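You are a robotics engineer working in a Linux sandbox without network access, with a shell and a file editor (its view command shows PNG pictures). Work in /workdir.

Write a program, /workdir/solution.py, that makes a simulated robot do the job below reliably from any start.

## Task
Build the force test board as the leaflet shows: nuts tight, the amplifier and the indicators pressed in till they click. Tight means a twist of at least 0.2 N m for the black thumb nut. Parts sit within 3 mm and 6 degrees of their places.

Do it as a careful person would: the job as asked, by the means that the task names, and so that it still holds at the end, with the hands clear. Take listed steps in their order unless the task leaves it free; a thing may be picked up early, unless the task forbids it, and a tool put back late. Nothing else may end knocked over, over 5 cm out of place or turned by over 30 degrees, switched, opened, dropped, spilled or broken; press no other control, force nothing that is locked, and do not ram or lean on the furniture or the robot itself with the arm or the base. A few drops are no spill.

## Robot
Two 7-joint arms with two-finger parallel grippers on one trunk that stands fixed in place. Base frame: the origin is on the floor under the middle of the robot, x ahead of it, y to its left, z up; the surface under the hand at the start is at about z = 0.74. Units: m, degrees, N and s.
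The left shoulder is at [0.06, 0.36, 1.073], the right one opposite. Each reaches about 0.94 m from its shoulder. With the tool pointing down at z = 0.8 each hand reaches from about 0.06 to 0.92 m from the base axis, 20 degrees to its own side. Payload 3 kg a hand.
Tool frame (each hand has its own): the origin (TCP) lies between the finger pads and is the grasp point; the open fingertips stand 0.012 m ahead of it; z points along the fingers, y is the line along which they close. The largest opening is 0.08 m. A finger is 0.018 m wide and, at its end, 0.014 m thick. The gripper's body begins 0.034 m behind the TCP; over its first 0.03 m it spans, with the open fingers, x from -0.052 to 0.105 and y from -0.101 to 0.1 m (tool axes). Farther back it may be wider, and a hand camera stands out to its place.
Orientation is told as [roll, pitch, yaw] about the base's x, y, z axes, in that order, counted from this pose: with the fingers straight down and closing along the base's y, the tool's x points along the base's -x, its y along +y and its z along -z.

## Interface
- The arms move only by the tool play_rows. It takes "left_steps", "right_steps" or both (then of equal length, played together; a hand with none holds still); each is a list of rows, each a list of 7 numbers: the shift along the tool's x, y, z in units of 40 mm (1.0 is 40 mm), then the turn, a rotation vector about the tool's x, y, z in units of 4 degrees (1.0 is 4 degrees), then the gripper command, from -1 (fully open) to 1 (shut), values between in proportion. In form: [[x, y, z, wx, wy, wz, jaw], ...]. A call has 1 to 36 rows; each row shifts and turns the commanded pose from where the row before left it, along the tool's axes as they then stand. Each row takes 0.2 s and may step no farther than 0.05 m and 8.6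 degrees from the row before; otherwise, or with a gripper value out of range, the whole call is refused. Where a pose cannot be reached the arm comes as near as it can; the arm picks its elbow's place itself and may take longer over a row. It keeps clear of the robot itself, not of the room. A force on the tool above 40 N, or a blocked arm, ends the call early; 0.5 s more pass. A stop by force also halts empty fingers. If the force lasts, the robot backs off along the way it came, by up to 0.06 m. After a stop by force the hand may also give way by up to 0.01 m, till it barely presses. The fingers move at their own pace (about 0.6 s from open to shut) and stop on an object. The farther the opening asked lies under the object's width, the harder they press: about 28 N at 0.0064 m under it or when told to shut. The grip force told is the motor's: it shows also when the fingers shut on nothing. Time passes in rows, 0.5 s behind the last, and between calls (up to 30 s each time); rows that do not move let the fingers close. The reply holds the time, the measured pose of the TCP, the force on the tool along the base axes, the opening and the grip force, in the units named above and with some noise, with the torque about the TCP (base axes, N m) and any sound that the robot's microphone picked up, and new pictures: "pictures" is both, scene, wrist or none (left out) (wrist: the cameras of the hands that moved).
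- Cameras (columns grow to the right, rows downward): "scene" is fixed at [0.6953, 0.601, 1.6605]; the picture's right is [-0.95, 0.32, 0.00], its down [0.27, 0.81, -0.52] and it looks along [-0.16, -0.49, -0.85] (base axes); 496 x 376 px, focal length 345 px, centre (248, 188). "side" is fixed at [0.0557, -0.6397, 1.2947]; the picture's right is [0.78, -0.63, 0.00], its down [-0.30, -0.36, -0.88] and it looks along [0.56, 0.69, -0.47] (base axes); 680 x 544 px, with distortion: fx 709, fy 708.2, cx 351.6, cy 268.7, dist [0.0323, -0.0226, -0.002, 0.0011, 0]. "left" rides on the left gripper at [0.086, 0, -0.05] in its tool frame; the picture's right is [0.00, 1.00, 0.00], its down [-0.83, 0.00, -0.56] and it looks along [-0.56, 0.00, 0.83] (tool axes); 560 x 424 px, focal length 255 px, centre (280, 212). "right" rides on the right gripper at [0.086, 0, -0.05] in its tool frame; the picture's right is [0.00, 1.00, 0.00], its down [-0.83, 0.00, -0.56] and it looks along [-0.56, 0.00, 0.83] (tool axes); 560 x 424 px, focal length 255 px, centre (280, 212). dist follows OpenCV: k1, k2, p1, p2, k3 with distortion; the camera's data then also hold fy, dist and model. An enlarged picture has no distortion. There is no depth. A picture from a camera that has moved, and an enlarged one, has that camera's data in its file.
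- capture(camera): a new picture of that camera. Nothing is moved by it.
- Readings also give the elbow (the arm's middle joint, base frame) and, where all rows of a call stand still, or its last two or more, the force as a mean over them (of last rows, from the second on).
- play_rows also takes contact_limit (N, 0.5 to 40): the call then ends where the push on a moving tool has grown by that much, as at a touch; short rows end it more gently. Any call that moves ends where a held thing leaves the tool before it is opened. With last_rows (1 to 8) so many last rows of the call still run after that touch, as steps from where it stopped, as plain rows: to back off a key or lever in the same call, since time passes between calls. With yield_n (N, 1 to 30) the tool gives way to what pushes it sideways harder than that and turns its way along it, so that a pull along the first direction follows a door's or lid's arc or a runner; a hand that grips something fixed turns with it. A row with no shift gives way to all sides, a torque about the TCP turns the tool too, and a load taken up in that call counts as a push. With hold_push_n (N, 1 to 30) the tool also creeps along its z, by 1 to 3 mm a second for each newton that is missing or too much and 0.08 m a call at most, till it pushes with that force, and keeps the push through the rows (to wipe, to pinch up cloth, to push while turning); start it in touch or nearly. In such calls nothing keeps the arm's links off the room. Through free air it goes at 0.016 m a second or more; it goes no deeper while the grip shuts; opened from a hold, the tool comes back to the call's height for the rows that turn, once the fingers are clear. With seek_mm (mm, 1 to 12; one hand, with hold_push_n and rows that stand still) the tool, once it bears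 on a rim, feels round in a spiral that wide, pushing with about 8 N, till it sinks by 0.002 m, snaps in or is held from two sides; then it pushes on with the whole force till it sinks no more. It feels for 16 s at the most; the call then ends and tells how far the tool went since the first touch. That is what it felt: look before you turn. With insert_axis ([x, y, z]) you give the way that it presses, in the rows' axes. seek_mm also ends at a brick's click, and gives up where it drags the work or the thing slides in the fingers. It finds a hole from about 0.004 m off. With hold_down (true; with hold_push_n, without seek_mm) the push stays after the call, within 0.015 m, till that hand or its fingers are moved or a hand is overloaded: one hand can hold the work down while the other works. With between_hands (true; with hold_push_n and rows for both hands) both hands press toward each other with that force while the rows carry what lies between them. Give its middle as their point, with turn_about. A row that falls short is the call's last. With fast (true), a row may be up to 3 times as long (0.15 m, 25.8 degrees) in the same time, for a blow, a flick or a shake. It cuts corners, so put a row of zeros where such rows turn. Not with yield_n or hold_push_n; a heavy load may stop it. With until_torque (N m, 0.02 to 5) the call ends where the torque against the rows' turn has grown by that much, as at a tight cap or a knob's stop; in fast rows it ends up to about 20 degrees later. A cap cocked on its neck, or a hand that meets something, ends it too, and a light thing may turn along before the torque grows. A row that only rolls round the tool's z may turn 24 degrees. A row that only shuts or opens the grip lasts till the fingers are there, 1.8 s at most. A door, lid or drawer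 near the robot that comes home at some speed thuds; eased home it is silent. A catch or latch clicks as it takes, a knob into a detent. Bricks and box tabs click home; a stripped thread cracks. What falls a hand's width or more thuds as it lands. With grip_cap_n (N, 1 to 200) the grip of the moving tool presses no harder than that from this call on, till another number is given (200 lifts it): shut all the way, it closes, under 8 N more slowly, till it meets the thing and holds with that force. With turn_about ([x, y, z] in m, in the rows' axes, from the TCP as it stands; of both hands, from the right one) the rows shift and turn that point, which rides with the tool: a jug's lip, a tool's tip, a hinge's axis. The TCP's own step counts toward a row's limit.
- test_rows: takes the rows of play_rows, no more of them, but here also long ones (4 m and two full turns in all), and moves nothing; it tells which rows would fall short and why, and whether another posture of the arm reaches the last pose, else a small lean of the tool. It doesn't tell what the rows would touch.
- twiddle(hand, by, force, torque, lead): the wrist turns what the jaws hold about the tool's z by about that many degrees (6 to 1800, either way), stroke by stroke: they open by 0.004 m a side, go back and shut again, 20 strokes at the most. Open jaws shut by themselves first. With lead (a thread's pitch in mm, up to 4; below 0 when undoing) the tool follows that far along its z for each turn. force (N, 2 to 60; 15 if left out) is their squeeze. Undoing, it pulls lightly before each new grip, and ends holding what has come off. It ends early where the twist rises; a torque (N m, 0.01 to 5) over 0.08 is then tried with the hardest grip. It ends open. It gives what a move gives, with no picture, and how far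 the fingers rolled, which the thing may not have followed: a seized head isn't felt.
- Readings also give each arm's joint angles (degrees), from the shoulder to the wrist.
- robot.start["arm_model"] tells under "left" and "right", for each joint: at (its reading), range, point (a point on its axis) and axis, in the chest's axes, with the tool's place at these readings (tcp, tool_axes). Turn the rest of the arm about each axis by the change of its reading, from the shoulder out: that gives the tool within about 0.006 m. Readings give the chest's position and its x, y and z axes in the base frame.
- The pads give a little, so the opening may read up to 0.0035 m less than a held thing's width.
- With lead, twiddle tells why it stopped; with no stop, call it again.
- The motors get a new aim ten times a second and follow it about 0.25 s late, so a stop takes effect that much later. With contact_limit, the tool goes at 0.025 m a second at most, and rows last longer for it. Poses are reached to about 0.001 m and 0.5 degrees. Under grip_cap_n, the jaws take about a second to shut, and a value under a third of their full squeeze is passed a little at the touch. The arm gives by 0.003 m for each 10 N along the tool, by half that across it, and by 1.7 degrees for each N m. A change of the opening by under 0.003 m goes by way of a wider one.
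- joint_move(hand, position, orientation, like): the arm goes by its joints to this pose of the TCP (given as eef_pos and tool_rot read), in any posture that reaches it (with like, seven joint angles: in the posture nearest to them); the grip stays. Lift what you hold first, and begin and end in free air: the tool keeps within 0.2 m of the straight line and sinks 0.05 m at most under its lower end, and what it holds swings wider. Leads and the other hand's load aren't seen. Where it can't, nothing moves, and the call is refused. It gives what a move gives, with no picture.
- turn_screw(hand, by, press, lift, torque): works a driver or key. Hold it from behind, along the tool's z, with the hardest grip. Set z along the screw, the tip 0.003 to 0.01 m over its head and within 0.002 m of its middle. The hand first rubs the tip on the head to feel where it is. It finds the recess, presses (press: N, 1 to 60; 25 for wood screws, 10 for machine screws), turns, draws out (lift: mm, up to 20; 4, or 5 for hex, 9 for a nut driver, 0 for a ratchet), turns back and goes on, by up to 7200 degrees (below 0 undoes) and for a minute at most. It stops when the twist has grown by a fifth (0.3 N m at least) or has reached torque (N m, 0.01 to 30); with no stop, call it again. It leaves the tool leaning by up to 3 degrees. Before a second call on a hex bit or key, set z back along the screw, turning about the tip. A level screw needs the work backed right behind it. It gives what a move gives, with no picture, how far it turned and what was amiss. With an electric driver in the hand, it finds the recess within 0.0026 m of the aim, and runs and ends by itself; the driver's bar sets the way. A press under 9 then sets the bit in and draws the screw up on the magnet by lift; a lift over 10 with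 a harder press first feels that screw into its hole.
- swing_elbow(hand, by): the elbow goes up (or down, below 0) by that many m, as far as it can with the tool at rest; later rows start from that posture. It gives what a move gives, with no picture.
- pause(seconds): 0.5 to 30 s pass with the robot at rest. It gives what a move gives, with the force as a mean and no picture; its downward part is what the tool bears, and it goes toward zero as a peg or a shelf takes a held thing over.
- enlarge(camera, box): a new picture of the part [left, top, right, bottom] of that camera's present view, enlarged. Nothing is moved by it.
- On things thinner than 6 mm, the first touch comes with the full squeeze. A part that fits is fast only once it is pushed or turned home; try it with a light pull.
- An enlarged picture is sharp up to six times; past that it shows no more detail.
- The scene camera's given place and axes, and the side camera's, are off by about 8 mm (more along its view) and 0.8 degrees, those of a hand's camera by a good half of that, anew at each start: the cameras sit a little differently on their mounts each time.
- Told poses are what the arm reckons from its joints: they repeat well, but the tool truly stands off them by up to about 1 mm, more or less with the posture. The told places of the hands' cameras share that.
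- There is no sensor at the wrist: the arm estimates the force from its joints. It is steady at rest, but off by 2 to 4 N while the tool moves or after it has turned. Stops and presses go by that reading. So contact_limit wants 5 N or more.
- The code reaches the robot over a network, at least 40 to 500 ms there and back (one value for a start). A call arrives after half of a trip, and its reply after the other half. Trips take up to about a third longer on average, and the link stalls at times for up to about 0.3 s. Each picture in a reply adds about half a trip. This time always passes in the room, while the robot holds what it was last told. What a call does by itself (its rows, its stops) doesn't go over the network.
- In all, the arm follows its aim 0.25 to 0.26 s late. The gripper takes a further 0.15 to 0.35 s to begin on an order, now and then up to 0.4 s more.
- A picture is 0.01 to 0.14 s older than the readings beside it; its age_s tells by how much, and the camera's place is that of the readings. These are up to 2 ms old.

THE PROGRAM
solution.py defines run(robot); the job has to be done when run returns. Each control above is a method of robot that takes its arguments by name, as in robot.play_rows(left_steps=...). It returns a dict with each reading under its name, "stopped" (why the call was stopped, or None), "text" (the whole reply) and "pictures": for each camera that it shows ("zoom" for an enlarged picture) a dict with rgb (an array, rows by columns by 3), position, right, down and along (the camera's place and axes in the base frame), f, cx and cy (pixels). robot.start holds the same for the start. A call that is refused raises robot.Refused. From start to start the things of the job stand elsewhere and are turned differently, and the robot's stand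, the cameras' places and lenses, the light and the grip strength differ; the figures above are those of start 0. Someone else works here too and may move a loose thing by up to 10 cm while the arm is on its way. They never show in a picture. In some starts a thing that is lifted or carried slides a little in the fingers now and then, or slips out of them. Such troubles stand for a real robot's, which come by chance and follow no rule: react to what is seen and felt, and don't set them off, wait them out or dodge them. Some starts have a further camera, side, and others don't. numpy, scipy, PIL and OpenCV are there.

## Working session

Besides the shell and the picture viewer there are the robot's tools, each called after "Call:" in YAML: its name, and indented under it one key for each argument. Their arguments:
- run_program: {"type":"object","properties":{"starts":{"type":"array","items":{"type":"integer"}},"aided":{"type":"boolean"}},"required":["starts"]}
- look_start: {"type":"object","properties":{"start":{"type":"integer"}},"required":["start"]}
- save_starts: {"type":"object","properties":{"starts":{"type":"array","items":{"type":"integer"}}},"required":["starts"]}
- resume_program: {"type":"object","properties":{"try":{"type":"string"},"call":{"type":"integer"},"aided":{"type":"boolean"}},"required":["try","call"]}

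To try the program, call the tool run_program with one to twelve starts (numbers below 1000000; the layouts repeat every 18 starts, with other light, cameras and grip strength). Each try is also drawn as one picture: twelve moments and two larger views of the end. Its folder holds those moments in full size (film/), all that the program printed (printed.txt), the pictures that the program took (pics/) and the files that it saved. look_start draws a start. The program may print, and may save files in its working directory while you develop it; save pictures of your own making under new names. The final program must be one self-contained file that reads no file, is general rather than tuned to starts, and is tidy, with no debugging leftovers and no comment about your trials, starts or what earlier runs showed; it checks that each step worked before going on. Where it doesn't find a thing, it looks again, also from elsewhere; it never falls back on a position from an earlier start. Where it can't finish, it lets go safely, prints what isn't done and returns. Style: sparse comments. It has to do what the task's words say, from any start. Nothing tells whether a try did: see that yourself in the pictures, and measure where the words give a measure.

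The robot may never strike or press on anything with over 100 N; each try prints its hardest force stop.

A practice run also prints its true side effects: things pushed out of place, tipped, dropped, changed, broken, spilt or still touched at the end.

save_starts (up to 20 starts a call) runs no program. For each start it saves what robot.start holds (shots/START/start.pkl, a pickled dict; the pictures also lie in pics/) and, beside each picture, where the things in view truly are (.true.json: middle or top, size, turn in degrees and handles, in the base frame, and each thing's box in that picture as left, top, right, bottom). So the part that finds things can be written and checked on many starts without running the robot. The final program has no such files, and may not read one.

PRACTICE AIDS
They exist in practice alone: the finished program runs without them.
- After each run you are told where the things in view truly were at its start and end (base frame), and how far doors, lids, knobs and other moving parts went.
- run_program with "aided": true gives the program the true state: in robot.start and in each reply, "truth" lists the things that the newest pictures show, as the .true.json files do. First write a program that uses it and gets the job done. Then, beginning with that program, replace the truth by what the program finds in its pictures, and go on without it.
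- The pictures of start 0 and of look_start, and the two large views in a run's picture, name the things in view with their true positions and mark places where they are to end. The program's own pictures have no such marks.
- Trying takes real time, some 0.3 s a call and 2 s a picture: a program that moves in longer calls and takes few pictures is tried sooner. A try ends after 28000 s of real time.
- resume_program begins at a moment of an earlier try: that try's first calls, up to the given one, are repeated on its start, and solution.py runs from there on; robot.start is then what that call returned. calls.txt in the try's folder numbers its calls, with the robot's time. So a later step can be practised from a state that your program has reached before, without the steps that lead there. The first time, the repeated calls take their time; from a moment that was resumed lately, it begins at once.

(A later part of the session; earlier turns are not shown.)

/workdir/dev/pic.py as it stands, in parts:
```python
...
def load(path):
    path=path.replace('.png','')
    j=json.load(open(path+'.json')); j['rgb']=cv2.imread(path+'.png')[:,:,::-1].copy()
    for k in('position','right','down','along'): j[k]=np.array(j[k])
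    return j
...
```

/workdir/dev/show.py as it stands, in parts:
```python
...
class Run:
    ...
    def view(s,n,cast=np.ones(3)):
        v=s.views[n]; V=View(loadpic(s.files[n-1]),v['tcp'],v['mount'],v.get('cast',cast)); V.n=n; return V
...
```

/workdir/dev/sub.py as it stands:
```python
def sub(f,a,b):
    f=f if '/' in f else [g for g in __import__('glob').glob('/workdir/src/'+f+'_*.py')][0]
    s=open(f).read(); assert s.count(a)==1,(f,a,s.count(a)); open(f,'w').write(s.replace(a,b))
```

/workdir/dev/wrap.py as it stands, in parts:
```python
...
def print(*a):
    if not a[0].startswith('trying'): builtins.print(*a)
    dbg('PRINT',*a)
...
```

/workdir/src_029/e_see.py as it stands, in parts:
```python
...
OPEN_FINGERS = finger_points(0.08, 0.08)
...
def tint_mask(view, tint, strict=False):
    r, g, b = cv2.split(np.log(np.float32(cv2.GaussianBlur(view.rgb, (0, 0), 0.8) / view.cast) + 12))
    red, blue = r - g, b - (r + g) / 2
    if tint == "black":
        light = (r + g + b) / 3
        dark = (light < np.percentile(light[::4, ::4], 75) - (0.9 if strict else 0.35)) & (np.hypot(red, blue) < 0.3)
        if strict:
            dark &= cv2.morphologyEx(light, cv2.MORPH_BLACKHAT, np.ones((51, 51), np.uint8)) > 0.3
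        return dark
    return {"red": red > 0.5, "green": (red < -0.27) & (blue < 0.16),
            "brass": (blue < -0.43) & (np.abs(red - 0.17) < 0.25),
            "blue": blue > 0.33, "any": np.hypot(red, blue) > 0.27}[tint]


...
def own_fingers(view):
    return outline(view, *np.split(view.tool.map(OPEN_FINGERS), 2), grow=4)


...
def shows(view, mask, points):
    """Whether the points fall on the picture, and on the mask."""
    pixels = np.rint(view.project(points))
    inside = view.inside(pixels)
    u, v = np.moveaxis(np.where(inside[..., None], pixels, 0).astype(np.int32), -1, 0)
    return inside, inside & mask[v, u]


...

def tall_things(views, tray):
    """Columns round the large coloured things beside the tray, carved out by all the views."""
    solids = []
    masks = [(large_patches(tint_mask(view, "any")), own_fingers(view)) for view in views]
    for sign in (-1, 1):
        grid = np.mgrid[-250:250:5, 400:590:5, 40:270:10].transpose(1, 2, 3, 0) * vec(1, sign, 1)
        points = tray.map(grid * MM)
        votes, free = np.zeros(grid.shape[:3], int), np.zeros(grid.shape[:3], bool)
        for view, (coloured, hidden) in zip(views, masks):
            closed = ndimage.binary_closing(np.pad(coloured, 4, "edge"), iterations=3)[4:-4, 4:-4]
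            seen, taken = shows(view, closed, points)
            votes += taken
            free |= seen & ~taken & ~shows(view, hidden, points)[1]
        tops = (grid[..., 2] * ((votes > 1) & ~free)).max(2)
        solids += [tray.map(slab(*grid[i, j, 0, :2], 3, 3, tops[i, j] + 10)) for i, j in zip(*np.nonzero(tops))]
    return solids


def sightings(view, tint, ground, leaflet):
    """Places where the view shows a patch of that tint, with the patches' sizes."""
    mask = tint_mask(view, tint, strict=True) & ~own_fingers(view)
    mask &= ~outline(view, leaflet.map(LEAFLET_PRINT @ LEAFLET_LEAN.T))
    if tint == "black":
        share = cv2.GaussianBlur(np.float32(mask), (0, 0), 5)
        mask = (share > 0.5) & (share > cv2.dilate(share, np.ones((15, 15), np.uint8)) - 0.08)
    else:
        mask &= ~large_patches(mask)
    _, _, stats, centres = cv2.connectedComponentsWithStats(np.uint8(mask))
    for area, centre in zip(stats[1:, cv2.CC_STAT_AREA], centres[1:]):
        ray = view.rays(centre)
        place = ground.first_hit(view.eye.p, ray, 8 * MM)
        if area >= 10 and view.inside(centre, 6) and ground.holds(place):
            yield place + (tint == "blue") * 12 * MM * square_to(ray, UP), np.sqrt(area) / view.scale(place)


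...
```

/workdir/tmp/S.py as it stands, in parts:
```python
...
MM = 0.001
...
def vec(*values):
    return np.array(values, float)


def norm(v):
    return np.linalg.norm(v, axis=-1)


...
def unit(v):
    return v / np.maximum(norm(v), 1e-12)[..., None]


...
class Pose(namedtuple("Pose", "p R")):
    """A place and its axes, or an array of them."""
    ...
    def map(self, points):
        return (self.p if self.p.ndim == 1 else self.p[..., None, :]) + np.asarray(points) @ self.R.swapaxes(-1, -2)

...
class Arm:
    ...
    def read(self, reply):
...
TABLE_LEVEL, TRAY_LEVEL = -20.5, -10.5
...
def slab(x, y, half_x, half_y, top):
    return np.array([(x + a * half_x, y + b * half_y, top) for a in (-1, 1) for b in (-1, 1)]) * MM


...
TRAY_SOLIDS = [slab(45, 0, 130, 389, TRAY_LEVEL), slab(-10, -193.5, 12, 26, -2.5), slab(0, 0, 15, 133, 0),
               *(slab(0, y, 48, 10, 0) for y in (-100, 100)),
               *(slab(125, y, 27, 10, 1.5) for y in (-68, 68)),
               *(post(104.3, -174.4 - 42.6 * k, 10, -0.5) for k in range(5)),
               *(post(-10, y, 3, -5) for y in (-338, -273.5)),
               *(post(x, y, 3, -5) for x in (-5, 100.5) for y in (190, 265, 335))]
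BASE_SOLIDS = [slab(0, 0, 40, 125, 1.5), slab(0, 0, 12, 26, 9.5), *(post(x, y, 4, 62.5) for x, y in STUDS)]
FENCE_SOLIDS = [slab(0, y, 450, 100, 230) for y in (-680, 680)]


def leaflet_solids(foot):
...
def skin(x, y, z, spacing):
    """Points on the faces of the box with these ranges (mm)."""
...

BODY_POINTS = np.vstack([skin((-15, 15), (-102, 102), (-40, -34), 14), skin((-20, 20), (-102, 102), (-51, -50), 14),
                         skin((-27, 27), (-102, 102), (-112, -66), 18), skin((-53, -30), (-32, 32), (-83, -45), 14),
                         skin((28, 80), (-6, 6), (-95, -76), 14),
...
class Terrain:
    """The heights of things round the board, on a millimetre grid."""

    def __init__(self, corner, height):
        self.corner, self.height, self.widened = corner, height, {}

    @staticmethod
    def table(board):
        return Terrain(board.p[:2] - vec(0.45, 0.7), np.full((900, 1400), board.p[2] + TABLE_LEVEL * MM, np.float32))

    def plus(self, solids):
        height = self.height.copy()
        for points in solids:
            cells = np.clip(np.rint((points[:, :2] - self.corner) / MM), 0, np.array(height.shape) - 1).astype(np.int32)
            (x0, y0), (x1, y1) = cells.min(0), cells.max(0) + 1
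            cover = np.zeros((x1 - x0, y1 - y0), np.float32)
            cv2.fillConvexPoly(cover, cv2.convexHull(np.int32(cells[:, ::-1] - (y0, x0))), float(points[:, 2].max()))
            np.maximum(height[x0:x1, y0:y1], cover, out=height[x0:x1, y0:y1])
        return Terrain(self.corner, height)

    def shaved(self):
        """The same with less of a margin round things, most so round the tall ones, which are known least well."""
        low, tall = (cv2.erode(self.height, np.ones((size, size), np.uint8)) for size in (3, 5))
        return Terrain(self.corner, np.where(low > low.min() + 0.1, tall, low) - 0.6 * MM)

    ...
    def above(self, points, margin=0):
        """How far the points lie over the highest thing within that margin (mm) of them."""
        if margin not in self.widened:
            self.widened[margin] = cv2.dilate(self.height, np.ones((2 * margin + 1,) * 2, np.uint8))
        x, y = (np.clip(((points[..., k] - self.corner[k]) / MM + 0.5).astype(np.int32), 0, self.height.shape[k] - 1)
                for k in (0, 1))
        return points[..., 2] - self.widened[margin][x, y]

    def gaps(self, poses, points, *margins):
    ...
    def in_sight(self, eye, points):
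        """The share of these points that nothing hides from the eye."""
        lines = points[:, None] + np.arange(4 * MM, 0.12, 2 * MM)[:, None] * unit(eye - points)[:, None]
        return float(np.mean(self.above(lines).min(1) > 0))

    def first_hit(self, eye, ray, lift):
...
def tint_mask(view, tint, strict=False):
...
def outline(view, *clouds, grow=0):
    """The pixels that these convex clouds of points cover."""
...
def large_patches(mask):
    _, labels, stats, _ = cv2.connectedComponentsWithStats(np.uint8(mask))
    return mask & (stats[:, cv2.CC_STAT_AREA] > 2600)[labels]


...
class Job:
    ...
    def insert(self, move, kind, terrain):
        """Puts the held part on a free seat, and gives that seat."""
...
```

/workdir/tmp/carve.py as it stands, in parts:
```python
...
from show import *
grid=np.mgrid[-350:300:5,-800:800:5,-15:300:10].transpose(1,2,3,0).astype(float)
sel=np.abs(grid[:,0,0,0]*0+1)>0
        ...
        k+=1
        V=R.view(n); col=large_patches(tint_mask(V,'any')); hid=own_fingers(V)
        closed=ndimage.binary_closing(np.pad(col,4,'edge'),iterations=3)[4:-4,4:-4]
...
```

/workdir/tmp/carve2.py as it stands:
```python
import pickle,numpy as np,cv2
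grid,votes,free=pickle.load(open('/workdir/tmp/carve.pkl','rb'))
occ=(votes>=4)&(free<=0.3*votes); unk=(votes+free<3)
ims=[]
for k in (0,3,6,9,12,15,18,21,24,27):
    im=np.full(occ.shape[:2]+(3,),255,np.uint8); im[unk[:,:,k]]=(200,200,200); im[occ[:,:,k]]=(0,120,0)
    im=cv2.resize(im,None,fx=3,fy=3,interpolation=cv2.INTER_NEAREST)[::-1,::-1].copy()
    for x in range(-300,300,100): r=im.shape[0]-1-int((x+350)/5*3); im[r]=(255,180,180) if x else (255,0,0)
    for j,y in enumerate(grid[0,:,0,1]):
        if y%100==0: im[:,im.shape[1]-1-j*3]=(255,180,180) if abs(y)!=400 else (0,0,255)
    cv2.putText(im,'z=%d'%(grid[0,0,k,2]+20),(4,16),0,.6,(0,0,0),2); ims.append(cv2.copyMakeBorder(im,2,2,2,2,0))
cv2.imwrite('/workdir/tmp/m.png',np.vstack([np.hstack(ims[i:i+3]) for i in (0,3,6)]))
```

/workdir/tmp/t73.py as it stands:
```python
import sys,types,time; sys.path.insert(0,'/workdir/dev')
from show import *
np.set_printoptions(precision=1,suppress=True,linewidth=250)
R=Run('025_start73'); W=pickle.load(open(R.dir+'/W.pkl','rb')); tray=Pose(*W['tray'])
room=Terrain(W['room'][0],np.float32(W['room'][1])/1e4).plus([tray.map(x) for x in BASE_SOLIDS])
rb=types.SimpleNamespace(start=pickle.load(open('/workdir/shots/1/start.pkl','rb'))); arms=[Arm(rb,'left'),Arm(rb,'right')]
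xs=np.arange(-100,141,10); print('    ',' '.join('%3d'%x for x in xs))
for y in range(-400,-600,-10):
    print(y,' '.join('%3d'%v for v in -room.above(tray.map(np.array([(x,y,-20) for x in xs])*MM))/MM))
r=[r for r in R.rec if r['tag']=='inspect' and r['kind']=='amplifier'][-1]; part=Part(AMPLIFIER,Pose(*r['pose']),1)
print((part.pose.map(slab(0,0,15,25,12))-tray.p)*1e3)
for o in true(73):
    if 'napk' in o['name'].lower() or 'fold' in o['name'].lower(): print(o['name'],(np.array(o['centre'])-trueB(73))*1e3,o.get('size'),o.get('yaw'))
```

View /workdir/tmp/m.png

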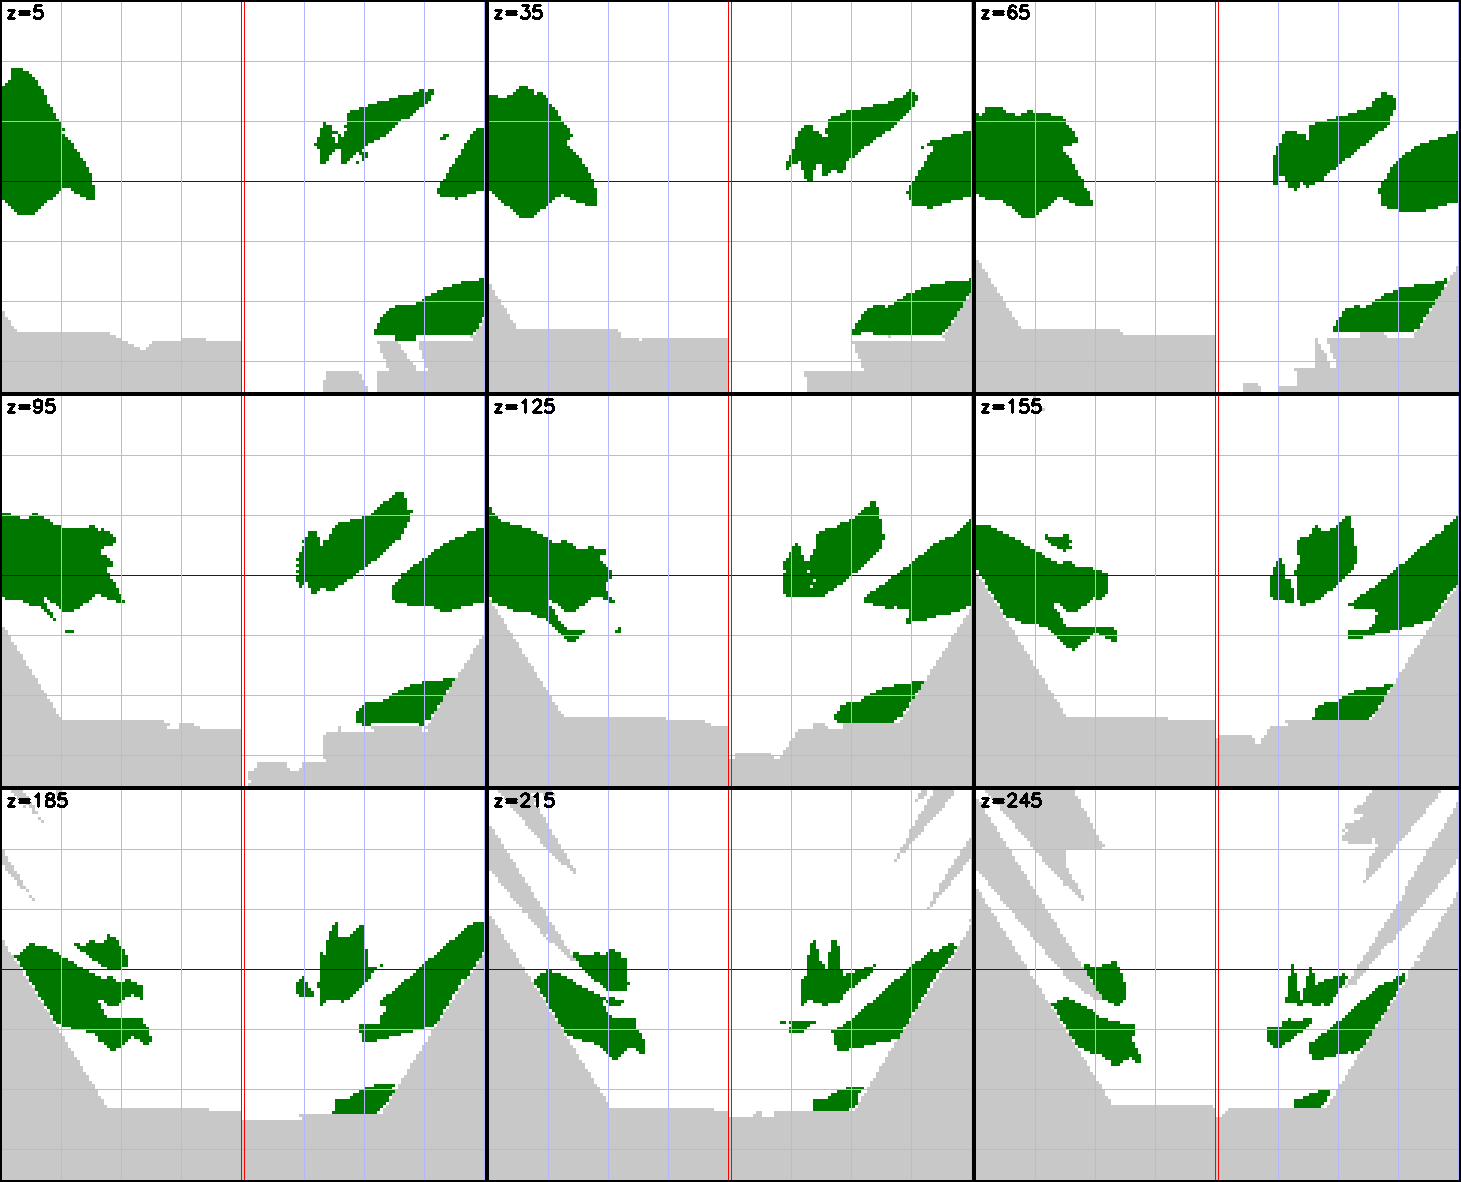

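View /workdir/tmp/m2.png

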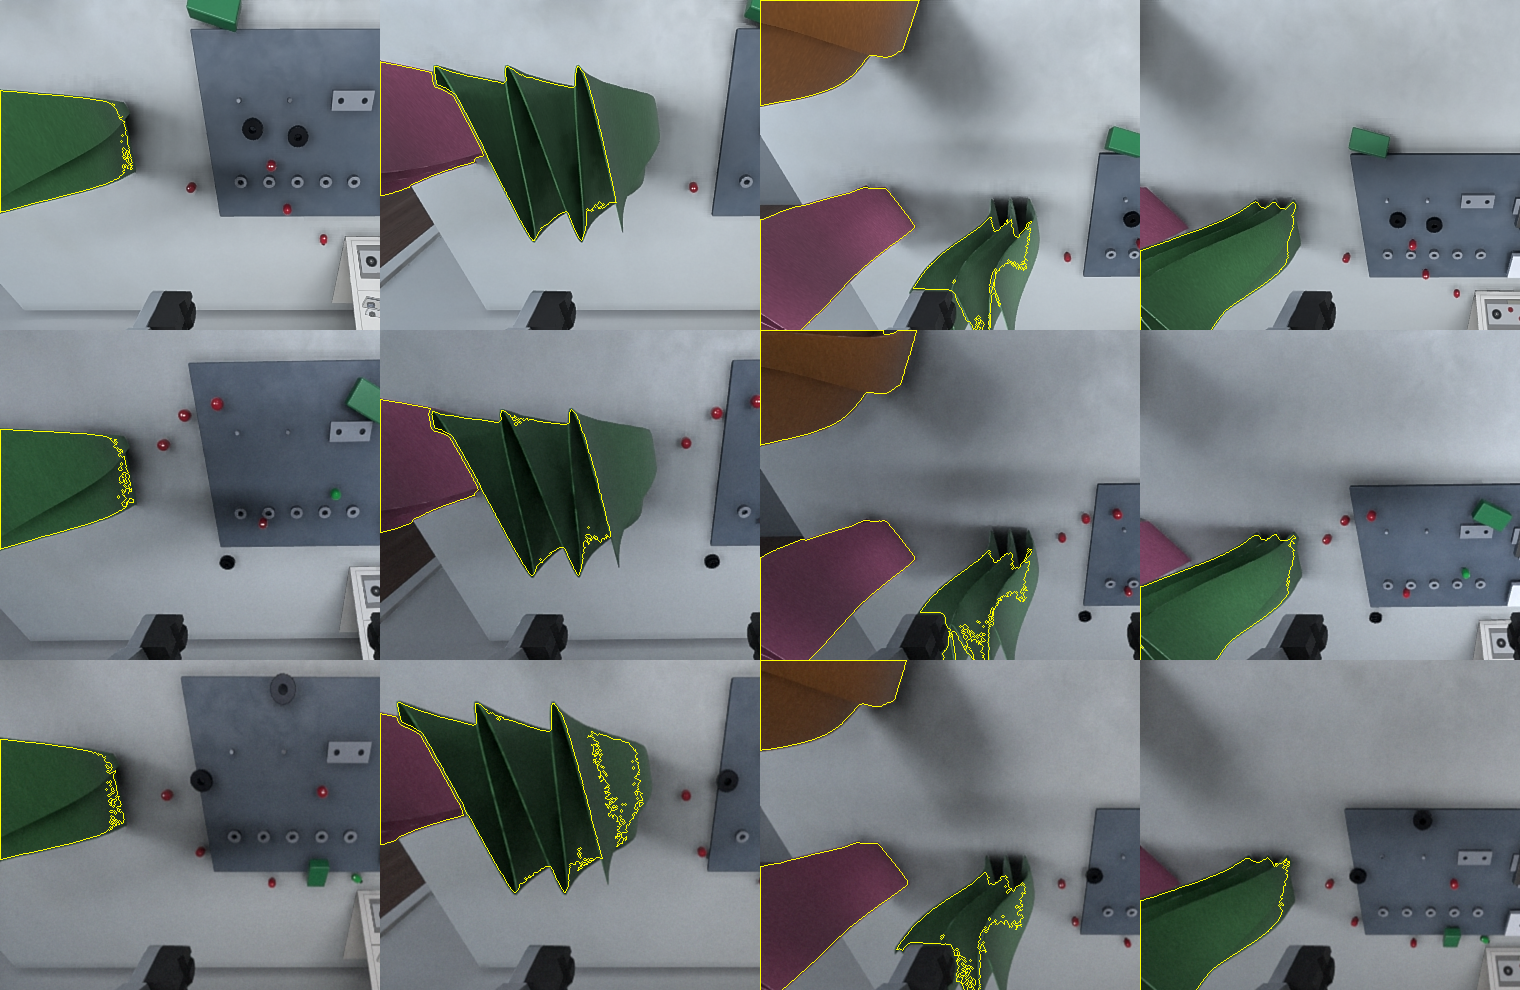

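```bash
cd /workdir && cat > tmp/mk2.py <<'E'
import sys,types,time; sys.path.insert(0,'/workdir/dev')
from show import *
def chroma(view):
    r,g,b=cv2.split(np.log(np.float32(cv2.GaussianBlur(np.float32(view.rgb),(0,0),1.5))+12))
    red,blue=r-g,b-(r+g)/2
    return red-np.median(red),blue-np.median(blue)
ims=[]
for name in ('029_start108','025_start77','029_start97','029_start104'):
    R=Run(name)
    for n in (20,21,22,23) if '104' not in name else (80,81,82,92):
        V=R.view(n); a,b=chroma(V)
        im=np.uint8(np.clip(np.dstack([128+b*500,128-a*500,128+a*500]),0,255))
        ims.append(im[:330,:380])
cv2.imwrite('/workdir/tmp/m2.png',np.vstack([np.hstack(ims[i:i+4]) for i in range(0,16,4)]))
E
python3 tmp/mk2.py
```

```text
(no output)
```

View /workdir/tmp/m2.png

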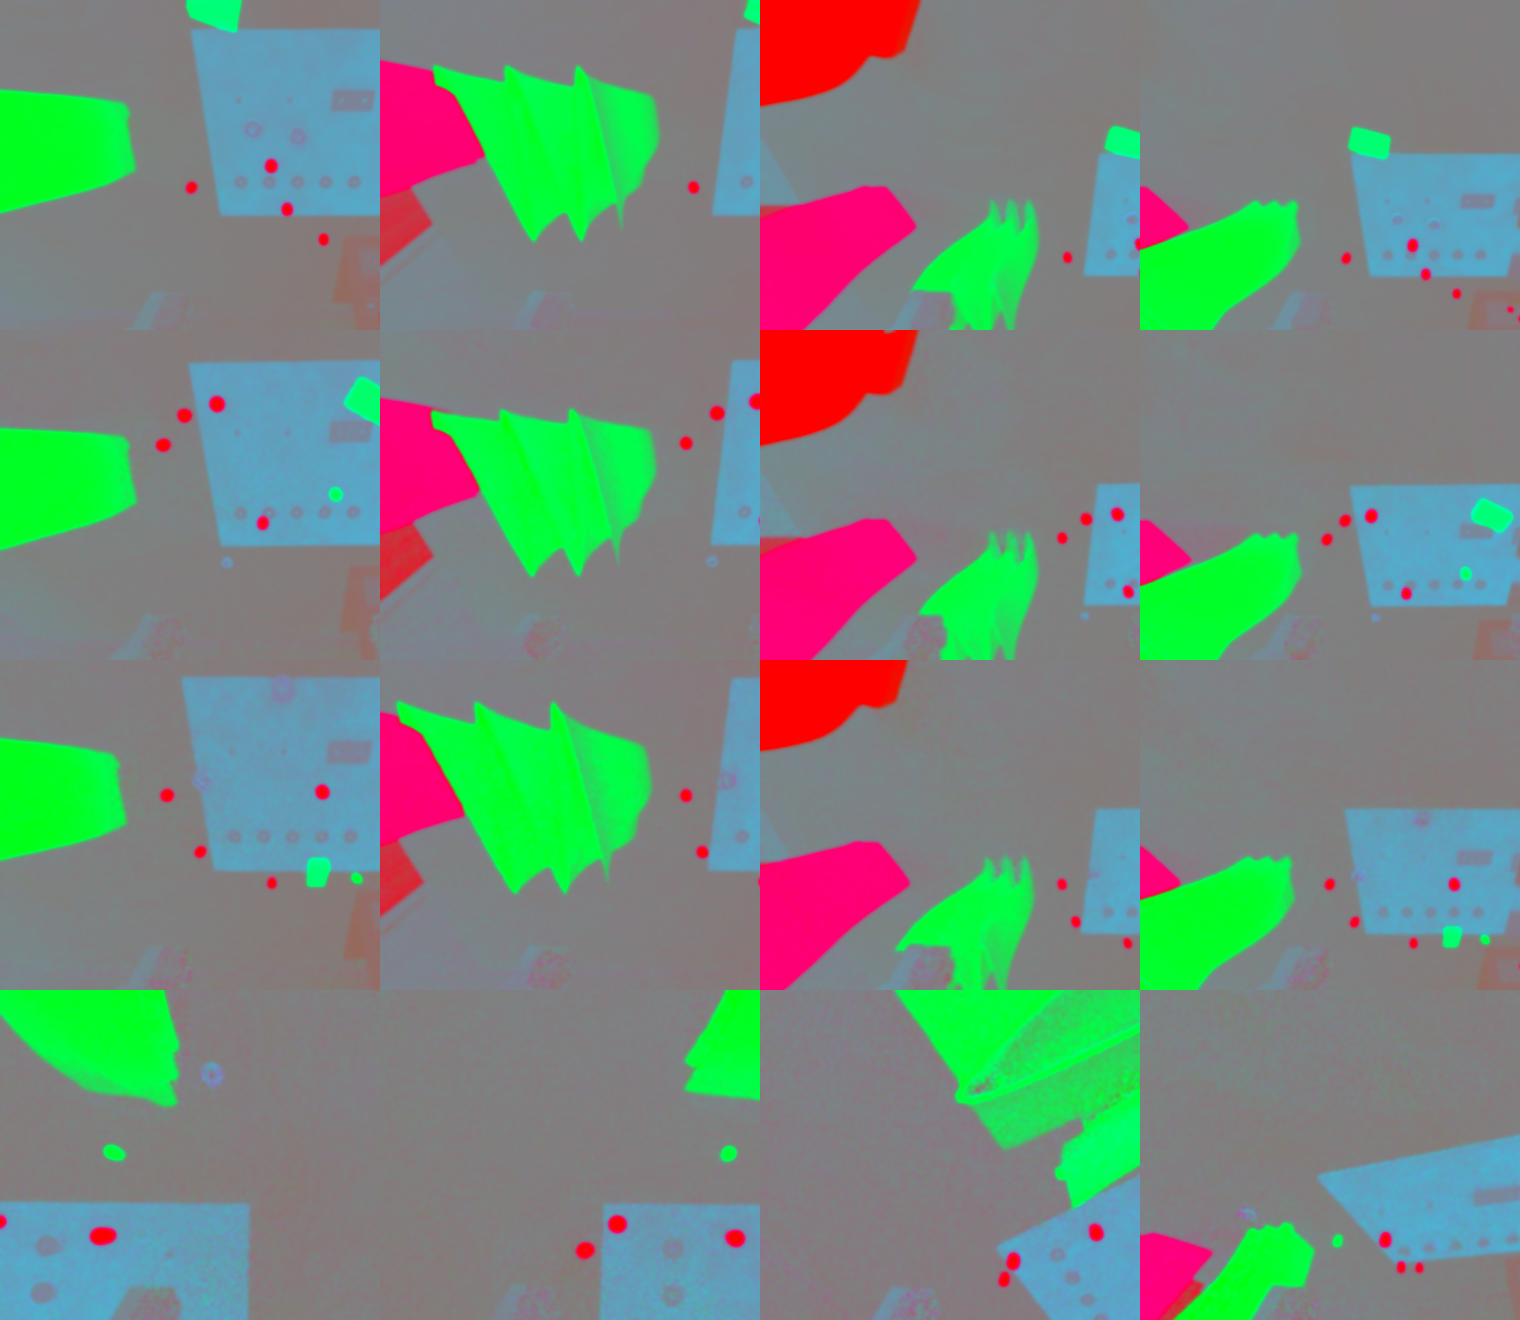

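```bash
cd /workdir && python3 - <<'E'
s=open('tmp/carve.py').read()
s=s.replace("col=large_patches(tint_mask(V,'any'))","col=coloured(V,tray)")
s=s.replace("grid=np.mgrid","""def coloured(view,tray):
    r,g,b=cv2.split(np.log(cv2.GaussianBlur(np.float32(view.rgb/view.cast),(0,0),1.5)+12))
    tint=np.dstack([r-g,b-(r+g)/2])
    tint=norm(tint-np.median(tint[norm(tint)<0.15],0))
    return large_patches(tint>np.where(outline(view,tray.map(TRAY_SOLIDS[0]),grow=3),0.27,0.09))
grid=np.mgrid""",1)
open('tmp/carve.py','w').write(s)
E
python3 tmp/carve.py >/dev/null; sed -i 's/free<=0.3\*votes/free<=0.06*votes/' tmp/carve2.py; python3 tmp/carve2.py
```

```text
(no output)
```

View /workdir/tmp/m.png

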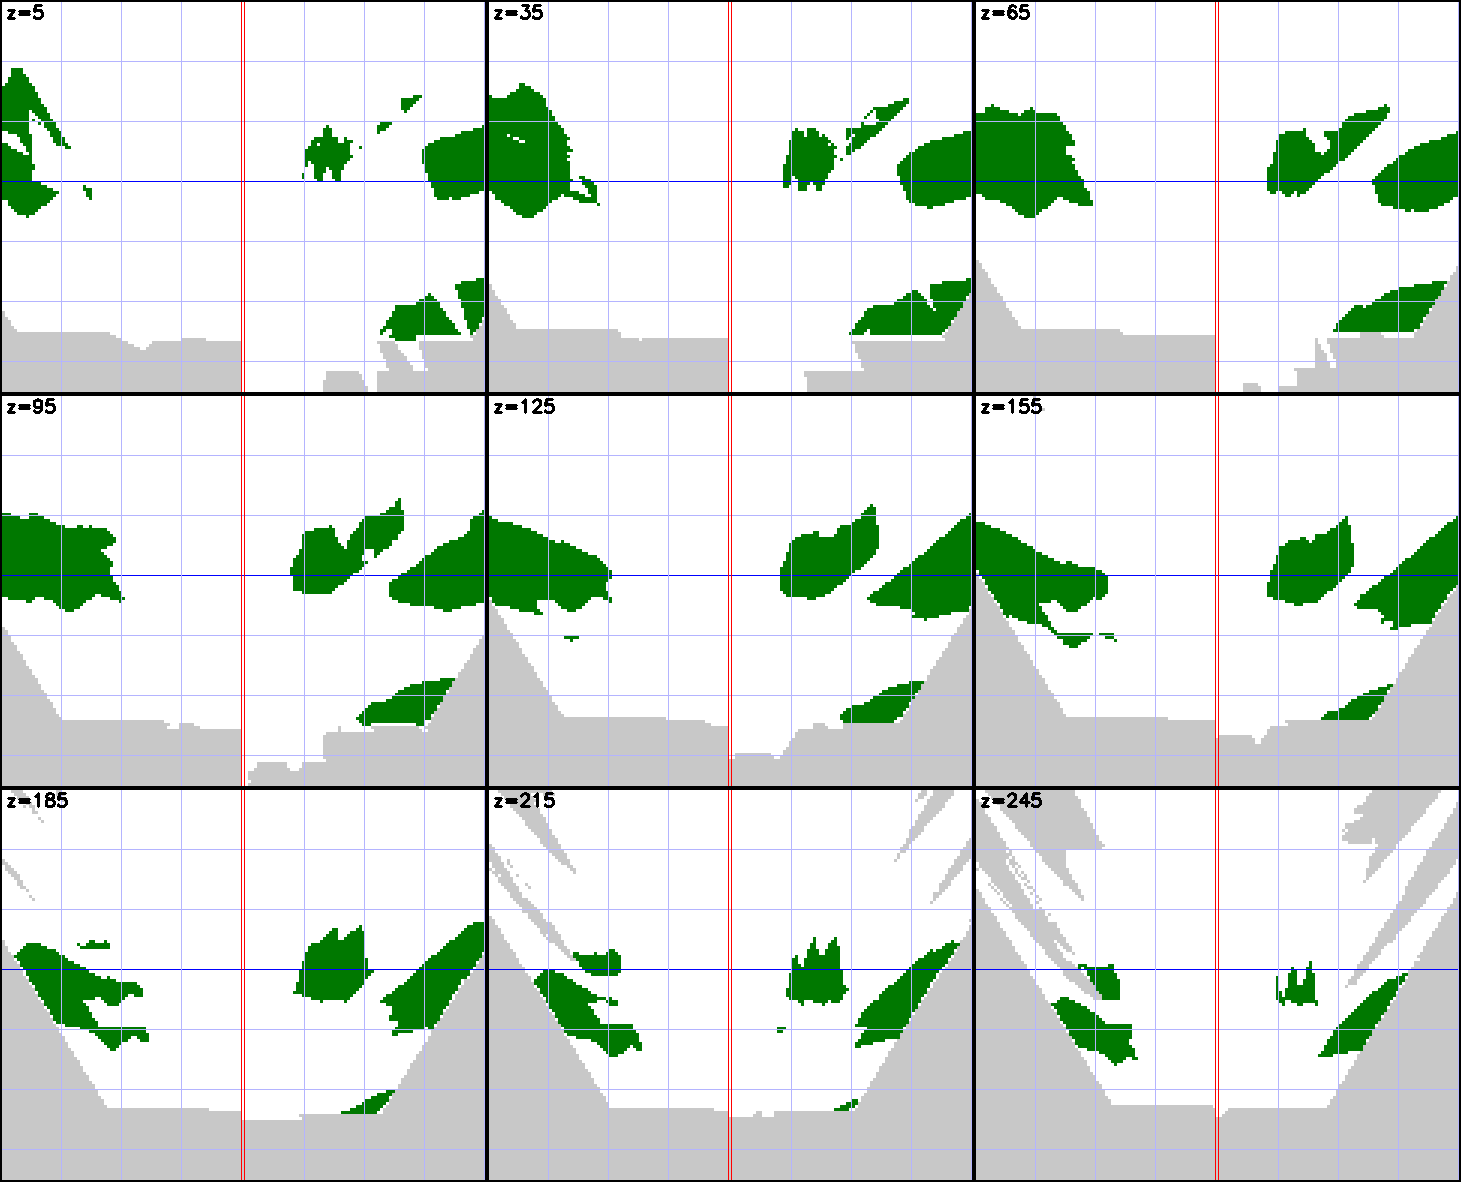

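```bash
cd /workdir && cat dev/sub.py; cat tmp/t73c.py; cat dev/only4.py; cat dev/t_plan.py | head -50; cat dev/t_stock.py | head -40
```

```text
def sub(f,a,b):
    f=f if '/' in f else [g for g in __import__('glob').glob('/workdir/src/'+f+'_*.py')][0]
    s=open(f).read(); assert s.count(a)==1,(f,a,s.count(a)); open(f,'w').write(s.replace(a,b))
exec(open('/workdir/tmp/t73.py').read().split("xs=np")[0])
r=[r for r in R.rec if r['tag']=='inspect' and r['kind']=='amplifier'][-1]; part=Part(AMPLIFIER,Pose(*r['pose']),1)
for dx in (-40,-20,0,20,40):
  for dy in (-5,0,5,10,20):
    p=part._replace(pose=part.pose.shifted(vec(dx,dy,0)*MM)); out=[]
    for lv in range(5):
        m=plan_shift(arms,room,tray,p,lv)
        if m: tool=m.source@m.hold; out.append('%d %s t%.0f y%.0f w%.0f %s'%(lv,m.arm.side,angle(tool.axis,-UP),lean_and_yaw(tool.R)[1],m.width*1e3,(tool.p-p.pose.p)*1e3)); break
    print(dx,dy,out)

class _Proxy:
    def __init__(s,r,start): s._r=r; s.start=start
    def __getattr__(s,k): return getattr(s._r,k)
def _run(robot):
    d='/workdir/runs/025_start73/'; W=pickle.load(open(d+'W.pkl','rb')); D=pickle.load(open(d+'D.pkl','rb'))
    st=pickle.load(open('/workdir/shots/1/start.pkl','rb')); now=robot.pause(seconds=0.5)
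    st={**st,**{k:v for k,v in now.items() if k not in ('pictures','text')}}
    st['pictures']={s:robot.capture(camera=s)['pictures'][s] for s in ('left','right')}
    job=Job(_Proxy(robot,st)); tray=Pose(*W['tray']); job.leaflet=Pose(*W['leaflet'])
    job.lay_out(tray); job.room=Terrain(W['room'][0],np.float32(W['room'][1])/1e4)
    for arm in job.arms:
        v=[v for v in D['views'] if v['side']==arm.side][-1]; arm.mount,arm.cast=v['mount'],v['cast']
    job.arms[0].parked=True
    KD={k.name:k for k in (*SMALL_KINDS,PANEL)}
    job.loose=[Part(KD[n],Pose(*p),s) for n,p,s in W['loose'] if n!='amplifier' and norm(p[0][:2]-tray.p[:2]-vec(-.054,-.445))>.02]
    job.loose+=[Part(AMPLIFIER,Pose(tray.p+vec(-3,-475,-7.7)*MM,turn(UP,132)),.8),Part(RED_LAMP,Pose(tray.p+vec(-159,-120,-13.3)*MM,turn(EX,90)),.9)]
    job.complete(STEPS[:1]); print('done'); job.withdraw()
import sys,time,types; sys.path.insert(0,'/workdir/dev')
from data import *
S=lib(); np.set_printoptions(precision=1,suppress=True,linewidth=200)
from S import *
def world(s):
    f=[f for f in sorted(glob.glob('/workdir/runs/*/W.pkl')) if int(f.split('start')[1].split('/')[0])%18==s][-1]
    W=pickle.load(open(f,'rb')); tray=Pose(*W['tray']); room=Terrain(W['room'][0],np.float32(W['room'][1])/1e4).plus([tray.map(x) for x in BASE_SOLIDS])
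    rb=types.SimpleNamespace(start=pickle.load(open(f'/workdir/shots/{s}/start.pkl','rb'))); arms=[Arm(rb,'left'),Arm(rb,'right')]
    B=trueB(s); B[2]=.7605; parts=[]
    for o in true(s):
        K=[k for k in (*SMALL_KINDS,PANEL) if k.name in o['name']]
        if not K: continue
        K=K[0]; c=np.array(o['centre'])-B+tray.p; t=o['tilt']
        Rs=[rotation(w*np.radians(t))@turn(UP,o['yaw']+90) for w in spokes(72)]
        if K is AMPLIFIER and t==90: Rs=[turn(UP,o['yaw']+90)@turn(EY,90)]
        L=[Pose(*p) for n,p,sc in W['loose'] if n==K.name and norm(p[0]-c)<.008]
        def bad(R):
            e=abs(room.above(Pose(c,R).map(K.shape.points)).min())/MM
            if L: a=angle(R[:,2],L[0].axis); e+=0.05*(min(a,180-a) if K.flips else a)
            return e
        parts.append(Part(K,squared(K,Pose(c,min(Rs,key=bad))),1))
    return arms,tray,room,parts,Pose(*W['leaflet'])
def desc(m,T):
    tool=m.source@m.hold
    return '%s w%.0f p%.0f tilt%.0f c%.1f'%(m.arm.side[0],m.width*1e3,np.degrees(np.arctan2(m.hold.R[2,0],-m.hold.R[2,2])),angle(tool.axis,-UP),T.crowding(Pose.stack([tool]),finger_points(m.width,m.width+FINGER_GAP))[0])
if __name__=='__main__':
  for s in map(int,sys.argv[1:]):
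    arms,tray,room,parts,leaf=world(s); built=[]
    for K in (AMPLIFIER,DAMPER,CELL,SPACER,PANEL,NUT,GREEN_LAMP,RED_LAMP):
        seats=[tray@q for q in K.seats]
        for p in sorted([p for p in parts if p.kind is K],key=lambda p:p.pose.axis[2]):
            parts=[q for q in parts if q is not p]; t=time.time(); out=[]; first=p; d=p.pose.p-tray.p
            if angle(p.pose.axis,UP)>15 or d[1]<-.395 or d[0]>.2 or K is AMPLIFIER:
                T=room.plus([q.pose.map(q.kind.shape.points) for q in parts]+built); goals=[q.shifted(UP*K.entry) for q in seats]
                for leg in range(4):
                    m=plan_move(arms,T,tray,p,goals)
                    if m is None:
                        m=plan_shift(arms,T,tray,p,3); out.append('ROUGH '+desc(m,T) if m else 'FAIL'); out.append(''); break
                    out.append(desc(m,T))
                    if m.targets is goals: break
                    p=Part(K,squared(K,m.targets[0]),1); out.append('-> %s t%.0f'%(np.int32((p.pose.p-tray.p)*1e3)[:2],angle(p.pose.axis,UP)))
                if len(out)>1 or 'FAIL' in out or angle(first.pose.axis,UP)>40 or angle((m.source@m.hold).axis,-UP)>28 or float(out[0].split('c')[-1])>2.5:
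                    print(s,K.name.split()[-1][:4],np.int32(d*1e3),'t%.0f h%.0f'%(angle(first.pose.axis,UP),heading(first.pose.axis)),'%.0fs'%(time.time()-t),*out,sep=' | ',flush=True)
            built.append(seats.pop().map(K.shape.points))
import sys; sys.path.insert(0,'/workdir/dev')
from t_false import *
from multiprocessing import Pool
def one(d):
    R=Run(os.path.basename(d)); W,tray,done,ground=world(R); panel=[Pose(*p) for n,p,s in W['loose'] if n=='panel'][0]
    ns=json.loads(re.search(r'stock (\[.*?\])',open(d+'/log.txt').read()).group(1))
    cast={s:colour_cast([R.view(n) for n in [n for n,v in R.views.items() if v['side']==s][:4]],panel.map(PANEL_CORNERS)) for s in('left','right')}
    views=[R.view(n,cast[R.views[n]['side']]) for n in ns]
    found=find_parts(views,ground(0).plus([panel.map(PANEL_SHAPE.points)]),Pose(*W['leaflet']))
    B=trueB(R.start); B[2]=.7605; out=[]; used=set()
    for o in true(R.start):
        K=[k for k in SMALL_KINDS if k.name in o['name']]
        if not K: continue
        c=np.array(o['centre'])-B+tray.p; m=[p for p in found if norm(p.pose.p-c)<.012]; used|={id(p) for p in m}
        old=[(n,s) for n,p,s in W['loose'] if norm(p[0]-c)<.012]
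        if not m or m[0].kind is not K[0] or m[0].score<.5: out.append('%s:%s old %s'%(K[0].name,m and (m[0].kind.name,round(m[0].score,2)),[(n,round(s,2)) for n,s in old]))
    tall=tall_things(views,tray); oldroom=Terrain(W['room'][0],np.float32(W['room'][1])/1e4); new=Terrain.table(tray).plus(tall)
    ins=[]
    for r in R.rec:
        if r['tag']=='inspect' and R.start==67 and r['views'][0] in(40,45): ins.append(has_tint(KD[r['kind']],[R.view(n,cast['left']) for n in r['views']],Pose(*r['pose'])))
    return '%d %s false %s tall cells %d, higher than old %d %s'%(R.start,out,[round(p.score,2) for p in found if id(p) not in used and p.score>.45],(new.height>.76).sum(),(new.height>oldroom.height+.02).sum(),ins)
if __name__=='__main__':
    with Pool(4) as P:
        for r in P.imap(one,sorted(glob.glob('runs/01[36]_start*'))): print(r,flush=True)
```

```bash
cd /workdir && cat > tmp/ed1.py <<'E'
import sys; sys.path.insert(0,'/workdir/dev')
from sub import sub
sub('d','''FENCE_SOLIDS = [slab(0, y, 450, 100, 230) for y in (-680, 680)]

''','''

def fences(tray, reach):
    """Walls at both ends of the tray, that far (mm) from its middle."""
    return [tray.map(slab(0, sign * (reach + 150), 450, 150, 230)) for sign in (-1, 1)]

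''')
sub('d','''    """The heights of things round the board, on a millimetre grid."""

    def __init__(self, corner, height):
        self.corner, self.height, self.widened = corner, height, {}
''','''    """The heights of things round the board, on a millimetre grid; clutter adds things with room under them."""

    def __init__(self, corner, height, clutter=None):
        self.corner, self.height, self.clutter, self.widened = corner, height, clutter, {}
''')
sub('d','''    def plus(self, solids):''','''    def plus(self, solids, clutter=None):''')
sub('d','''        return Terrain(self.corner, height)
''','''        return Terrain(self.corner, height, clutter or self.clutter)
''')
sub('d','''tall, low) - 0.6 * MM)''','''tall, low) - 0.6 * MM, self.clutter)''')
sub('d','''        return points[..., 2] - self.widened[margin][x, y]
''','''        gap = points[..., 2] - self.widened[margin][x, y]
        return np.minimum(gap, self.clutter.distance(points) - margin * MM) if self.clutter else gap
''')
sub('d','''        lines = points[:, None] + np.arange(4 * MM, 0.12, 2 * MM)[:, None] * unit(eye - points)[:, None]
        return float(np.mean(self.above(lines).min(1) > 0))
''','''        lines = points[:, None] + np.linspace(0.03, 1, 100)[:, None] * (eye - points)[:, None]
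        return float(np.mean(self.above(lines).min(1) > 0))
''')
sub('e','''            "brass": (blue < -0.43) & (np.abs(red - 0.17) < 0.25),
            "blue": blue > 0.33, "any": np.hypot(red, blue) > 0.27}[tint]
''','''            "brass": (blue < -0.43) & (np.abs(red - 0.17) < 0.25), "blue": blue > 0.33}[tint]
''')
s=open('/workdir/src/e_see.py').read()
a=s.index('def tall_things'); b=s.index('def sightings')
s=s[:a]+'''def coloured_things(view, tray):
    """The large patches whose tint is neither the table's nor the tray's."""
    r, g, b = cv2.split(np.log(cv2.GaussianBlur(np.float32(view.rgb / view.cast), (0, 0), 1.5) + 12))
    tint = np.dstack([r - g, b - (r + g) / 2])
    tint -= np.median(tint[norm(tint) < np.percentile(norm(tint), 40)], 0)
    return large_patches(norm(tint) > np.where(outline(view, tray.map(TRAY_SOLIDS[0]), grow=3), 0.27, 0.09))


class Clutter:
    """The things that stand beyond the tray's ends: the cells of a grid that no view shows to be empty."""
    CELL = 5 * MM

    def __init__(self, views, tray):
        self.corner = tray.p + vec(-350, -700, TABLE_LEVEL) * MM
        points = self.corner + self.CELL * np.moveaxis(np.indices((130, 281, 60)), 0, -1)
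        _, y, z = np.moveaxis(np.abs(points - tray.p), -1, 0)
        taken, votes = y > 0.4, 2 * ((y > 0.58) & (z < 0.23))
        for view in views:
            seen, coloured = shows(view, coloured_things(view, tray), points[taken])
            hidden = shows(view, own_fingers(view), points[taken])[1]
            votes[taken] += coloured
            taken[taken] = coloured | hidden | ~seen
        taken &= votes > 1
        taken = ndimage.binary_propagation(taken & (z < 0.02), np.ones((3, 3, 3)), taken)
        self.tops = np.where(taken, points[..., 2], 0).max(2)
        self.distances = np.float32(self.CELL * ndimage.distance_transform_edt(~taken) - 2 * MM)

    def columns(self):
        return [slab(0, 0, 2.5, 2.5, 5) + vec(*(self.corner[:2] + self.CELL * cell), self.tops[tuple(cell)])
                for cell in np.argwhere(self.tops)]

    def distance(self, points):
        cells = (np.reshape(points, (-1, 3)) - self.corner) / self.CELL
        inside = np.clip(cells, 0, np.array(self.distances.shape) - 1)
        found = ndimage.map_coordinates(self.distances, inside.T, order=1) + 0.7 * self.CELL * norm(cells - inside)
        return found.reshape(points.shape[:-1])


'''+s[b:]
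open('/workdir/src/e_see.py','w').write(s)
sub('e','''    return outline(view, *np.split(view.tool.map(OPEN_FINGERS), 2), grow=4)
''','''    return outline(view, *np.split(view.tool.map(OPEN_FINGERS), 2), view.tool.map(PALM_POINTS), grow=4)
''')
sub('d','''BODY_POINTS = np.vstack([skin((-15, 15), (-102, 102), (-40, -34), 14), skin((-20, 20), (-102, 102), (-51, -50), 14),
''','''PALM_POINTS = skin((-15, 15), (-102, 102), (-40, -34), 14)
BODY_POINTS = np.vstack([PALM_POINTS, skin((-20, 20), (-102, 102), (-51, -50), 14),
''')
E
python3 tmp/ed1.py && cat > tmp/cl1.py <<'E'
import sys,types,time,re; sys.path.insert(0,'/workdir/dev')
from show import *
def survey_views(R):
    ns=json.loads(re.search(r'stock (\[.*?\])',open(R.dir+'/log.txt').read()).group(1)); return [R.view(n) for n in ns]
if __name__=='__main__':
    rows=[]
    for name in sys.argv[1:]:
        R=Run(name); W=pickle.load(open(R.dir+'/W.pkl','rb')); tray=Pose(*W['tray']); vs=survey_views(R); t=time.time()
        C=Clutter(vs,tray); print(time.time()-t,len(C.columns())); ims=[]
        for k in (1,13,25,37,None):
            occ=C.distances[:,:,k]<0 if k else C.tops>0
            occ=np.hstack([occ[:,:61],occ[:,-61:]])
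            im=np.full(occ.shape+(3,),255,np.uint8); im[occ]=(0,120,0)
            im=cv2.resize(im,None,fx=2.4,fy=2.4,interpolation=cv2.INTER_NEAREST)[::-1,::-1].copy()
            for x in range(-300,300,100): r=im.shape[0]-1-int((x+350)/5*2.4); im[r]=(255,180,180) if x else (255,0,0)
            for j in (20,40,60,81,101): im[:,im.shape[1]-1-int(j*2.4)]=(255,180,180) if j!=60 else (0,0,255)
            cv2.putText(im,'%d z=%s'%(R.start,k and k*5),(4,16),0,.6,(0,0,0),2); ims.append(cv2.copyMakeBorder(im,2,2,2,2,0))
        rows.append(np.hstack(ims))
    cv2.imwrite('/workdir/tmp/m.png',np.vstack(rows))
    v=vs[8]; im=v.rgb[:,:,::-1].copy(); im[own_fingers(v)]//=2; cv2.imwrite('/workdir/tmp/m2.png',im)
E
python3 tmp/cl1.py 029_start104 029_start108 025_start77 025_start74
```

```text
2.2574667930603027 5237
2.1640734672546387 5093
2.055401086807251 5207
1.8537476062774658 5089
```

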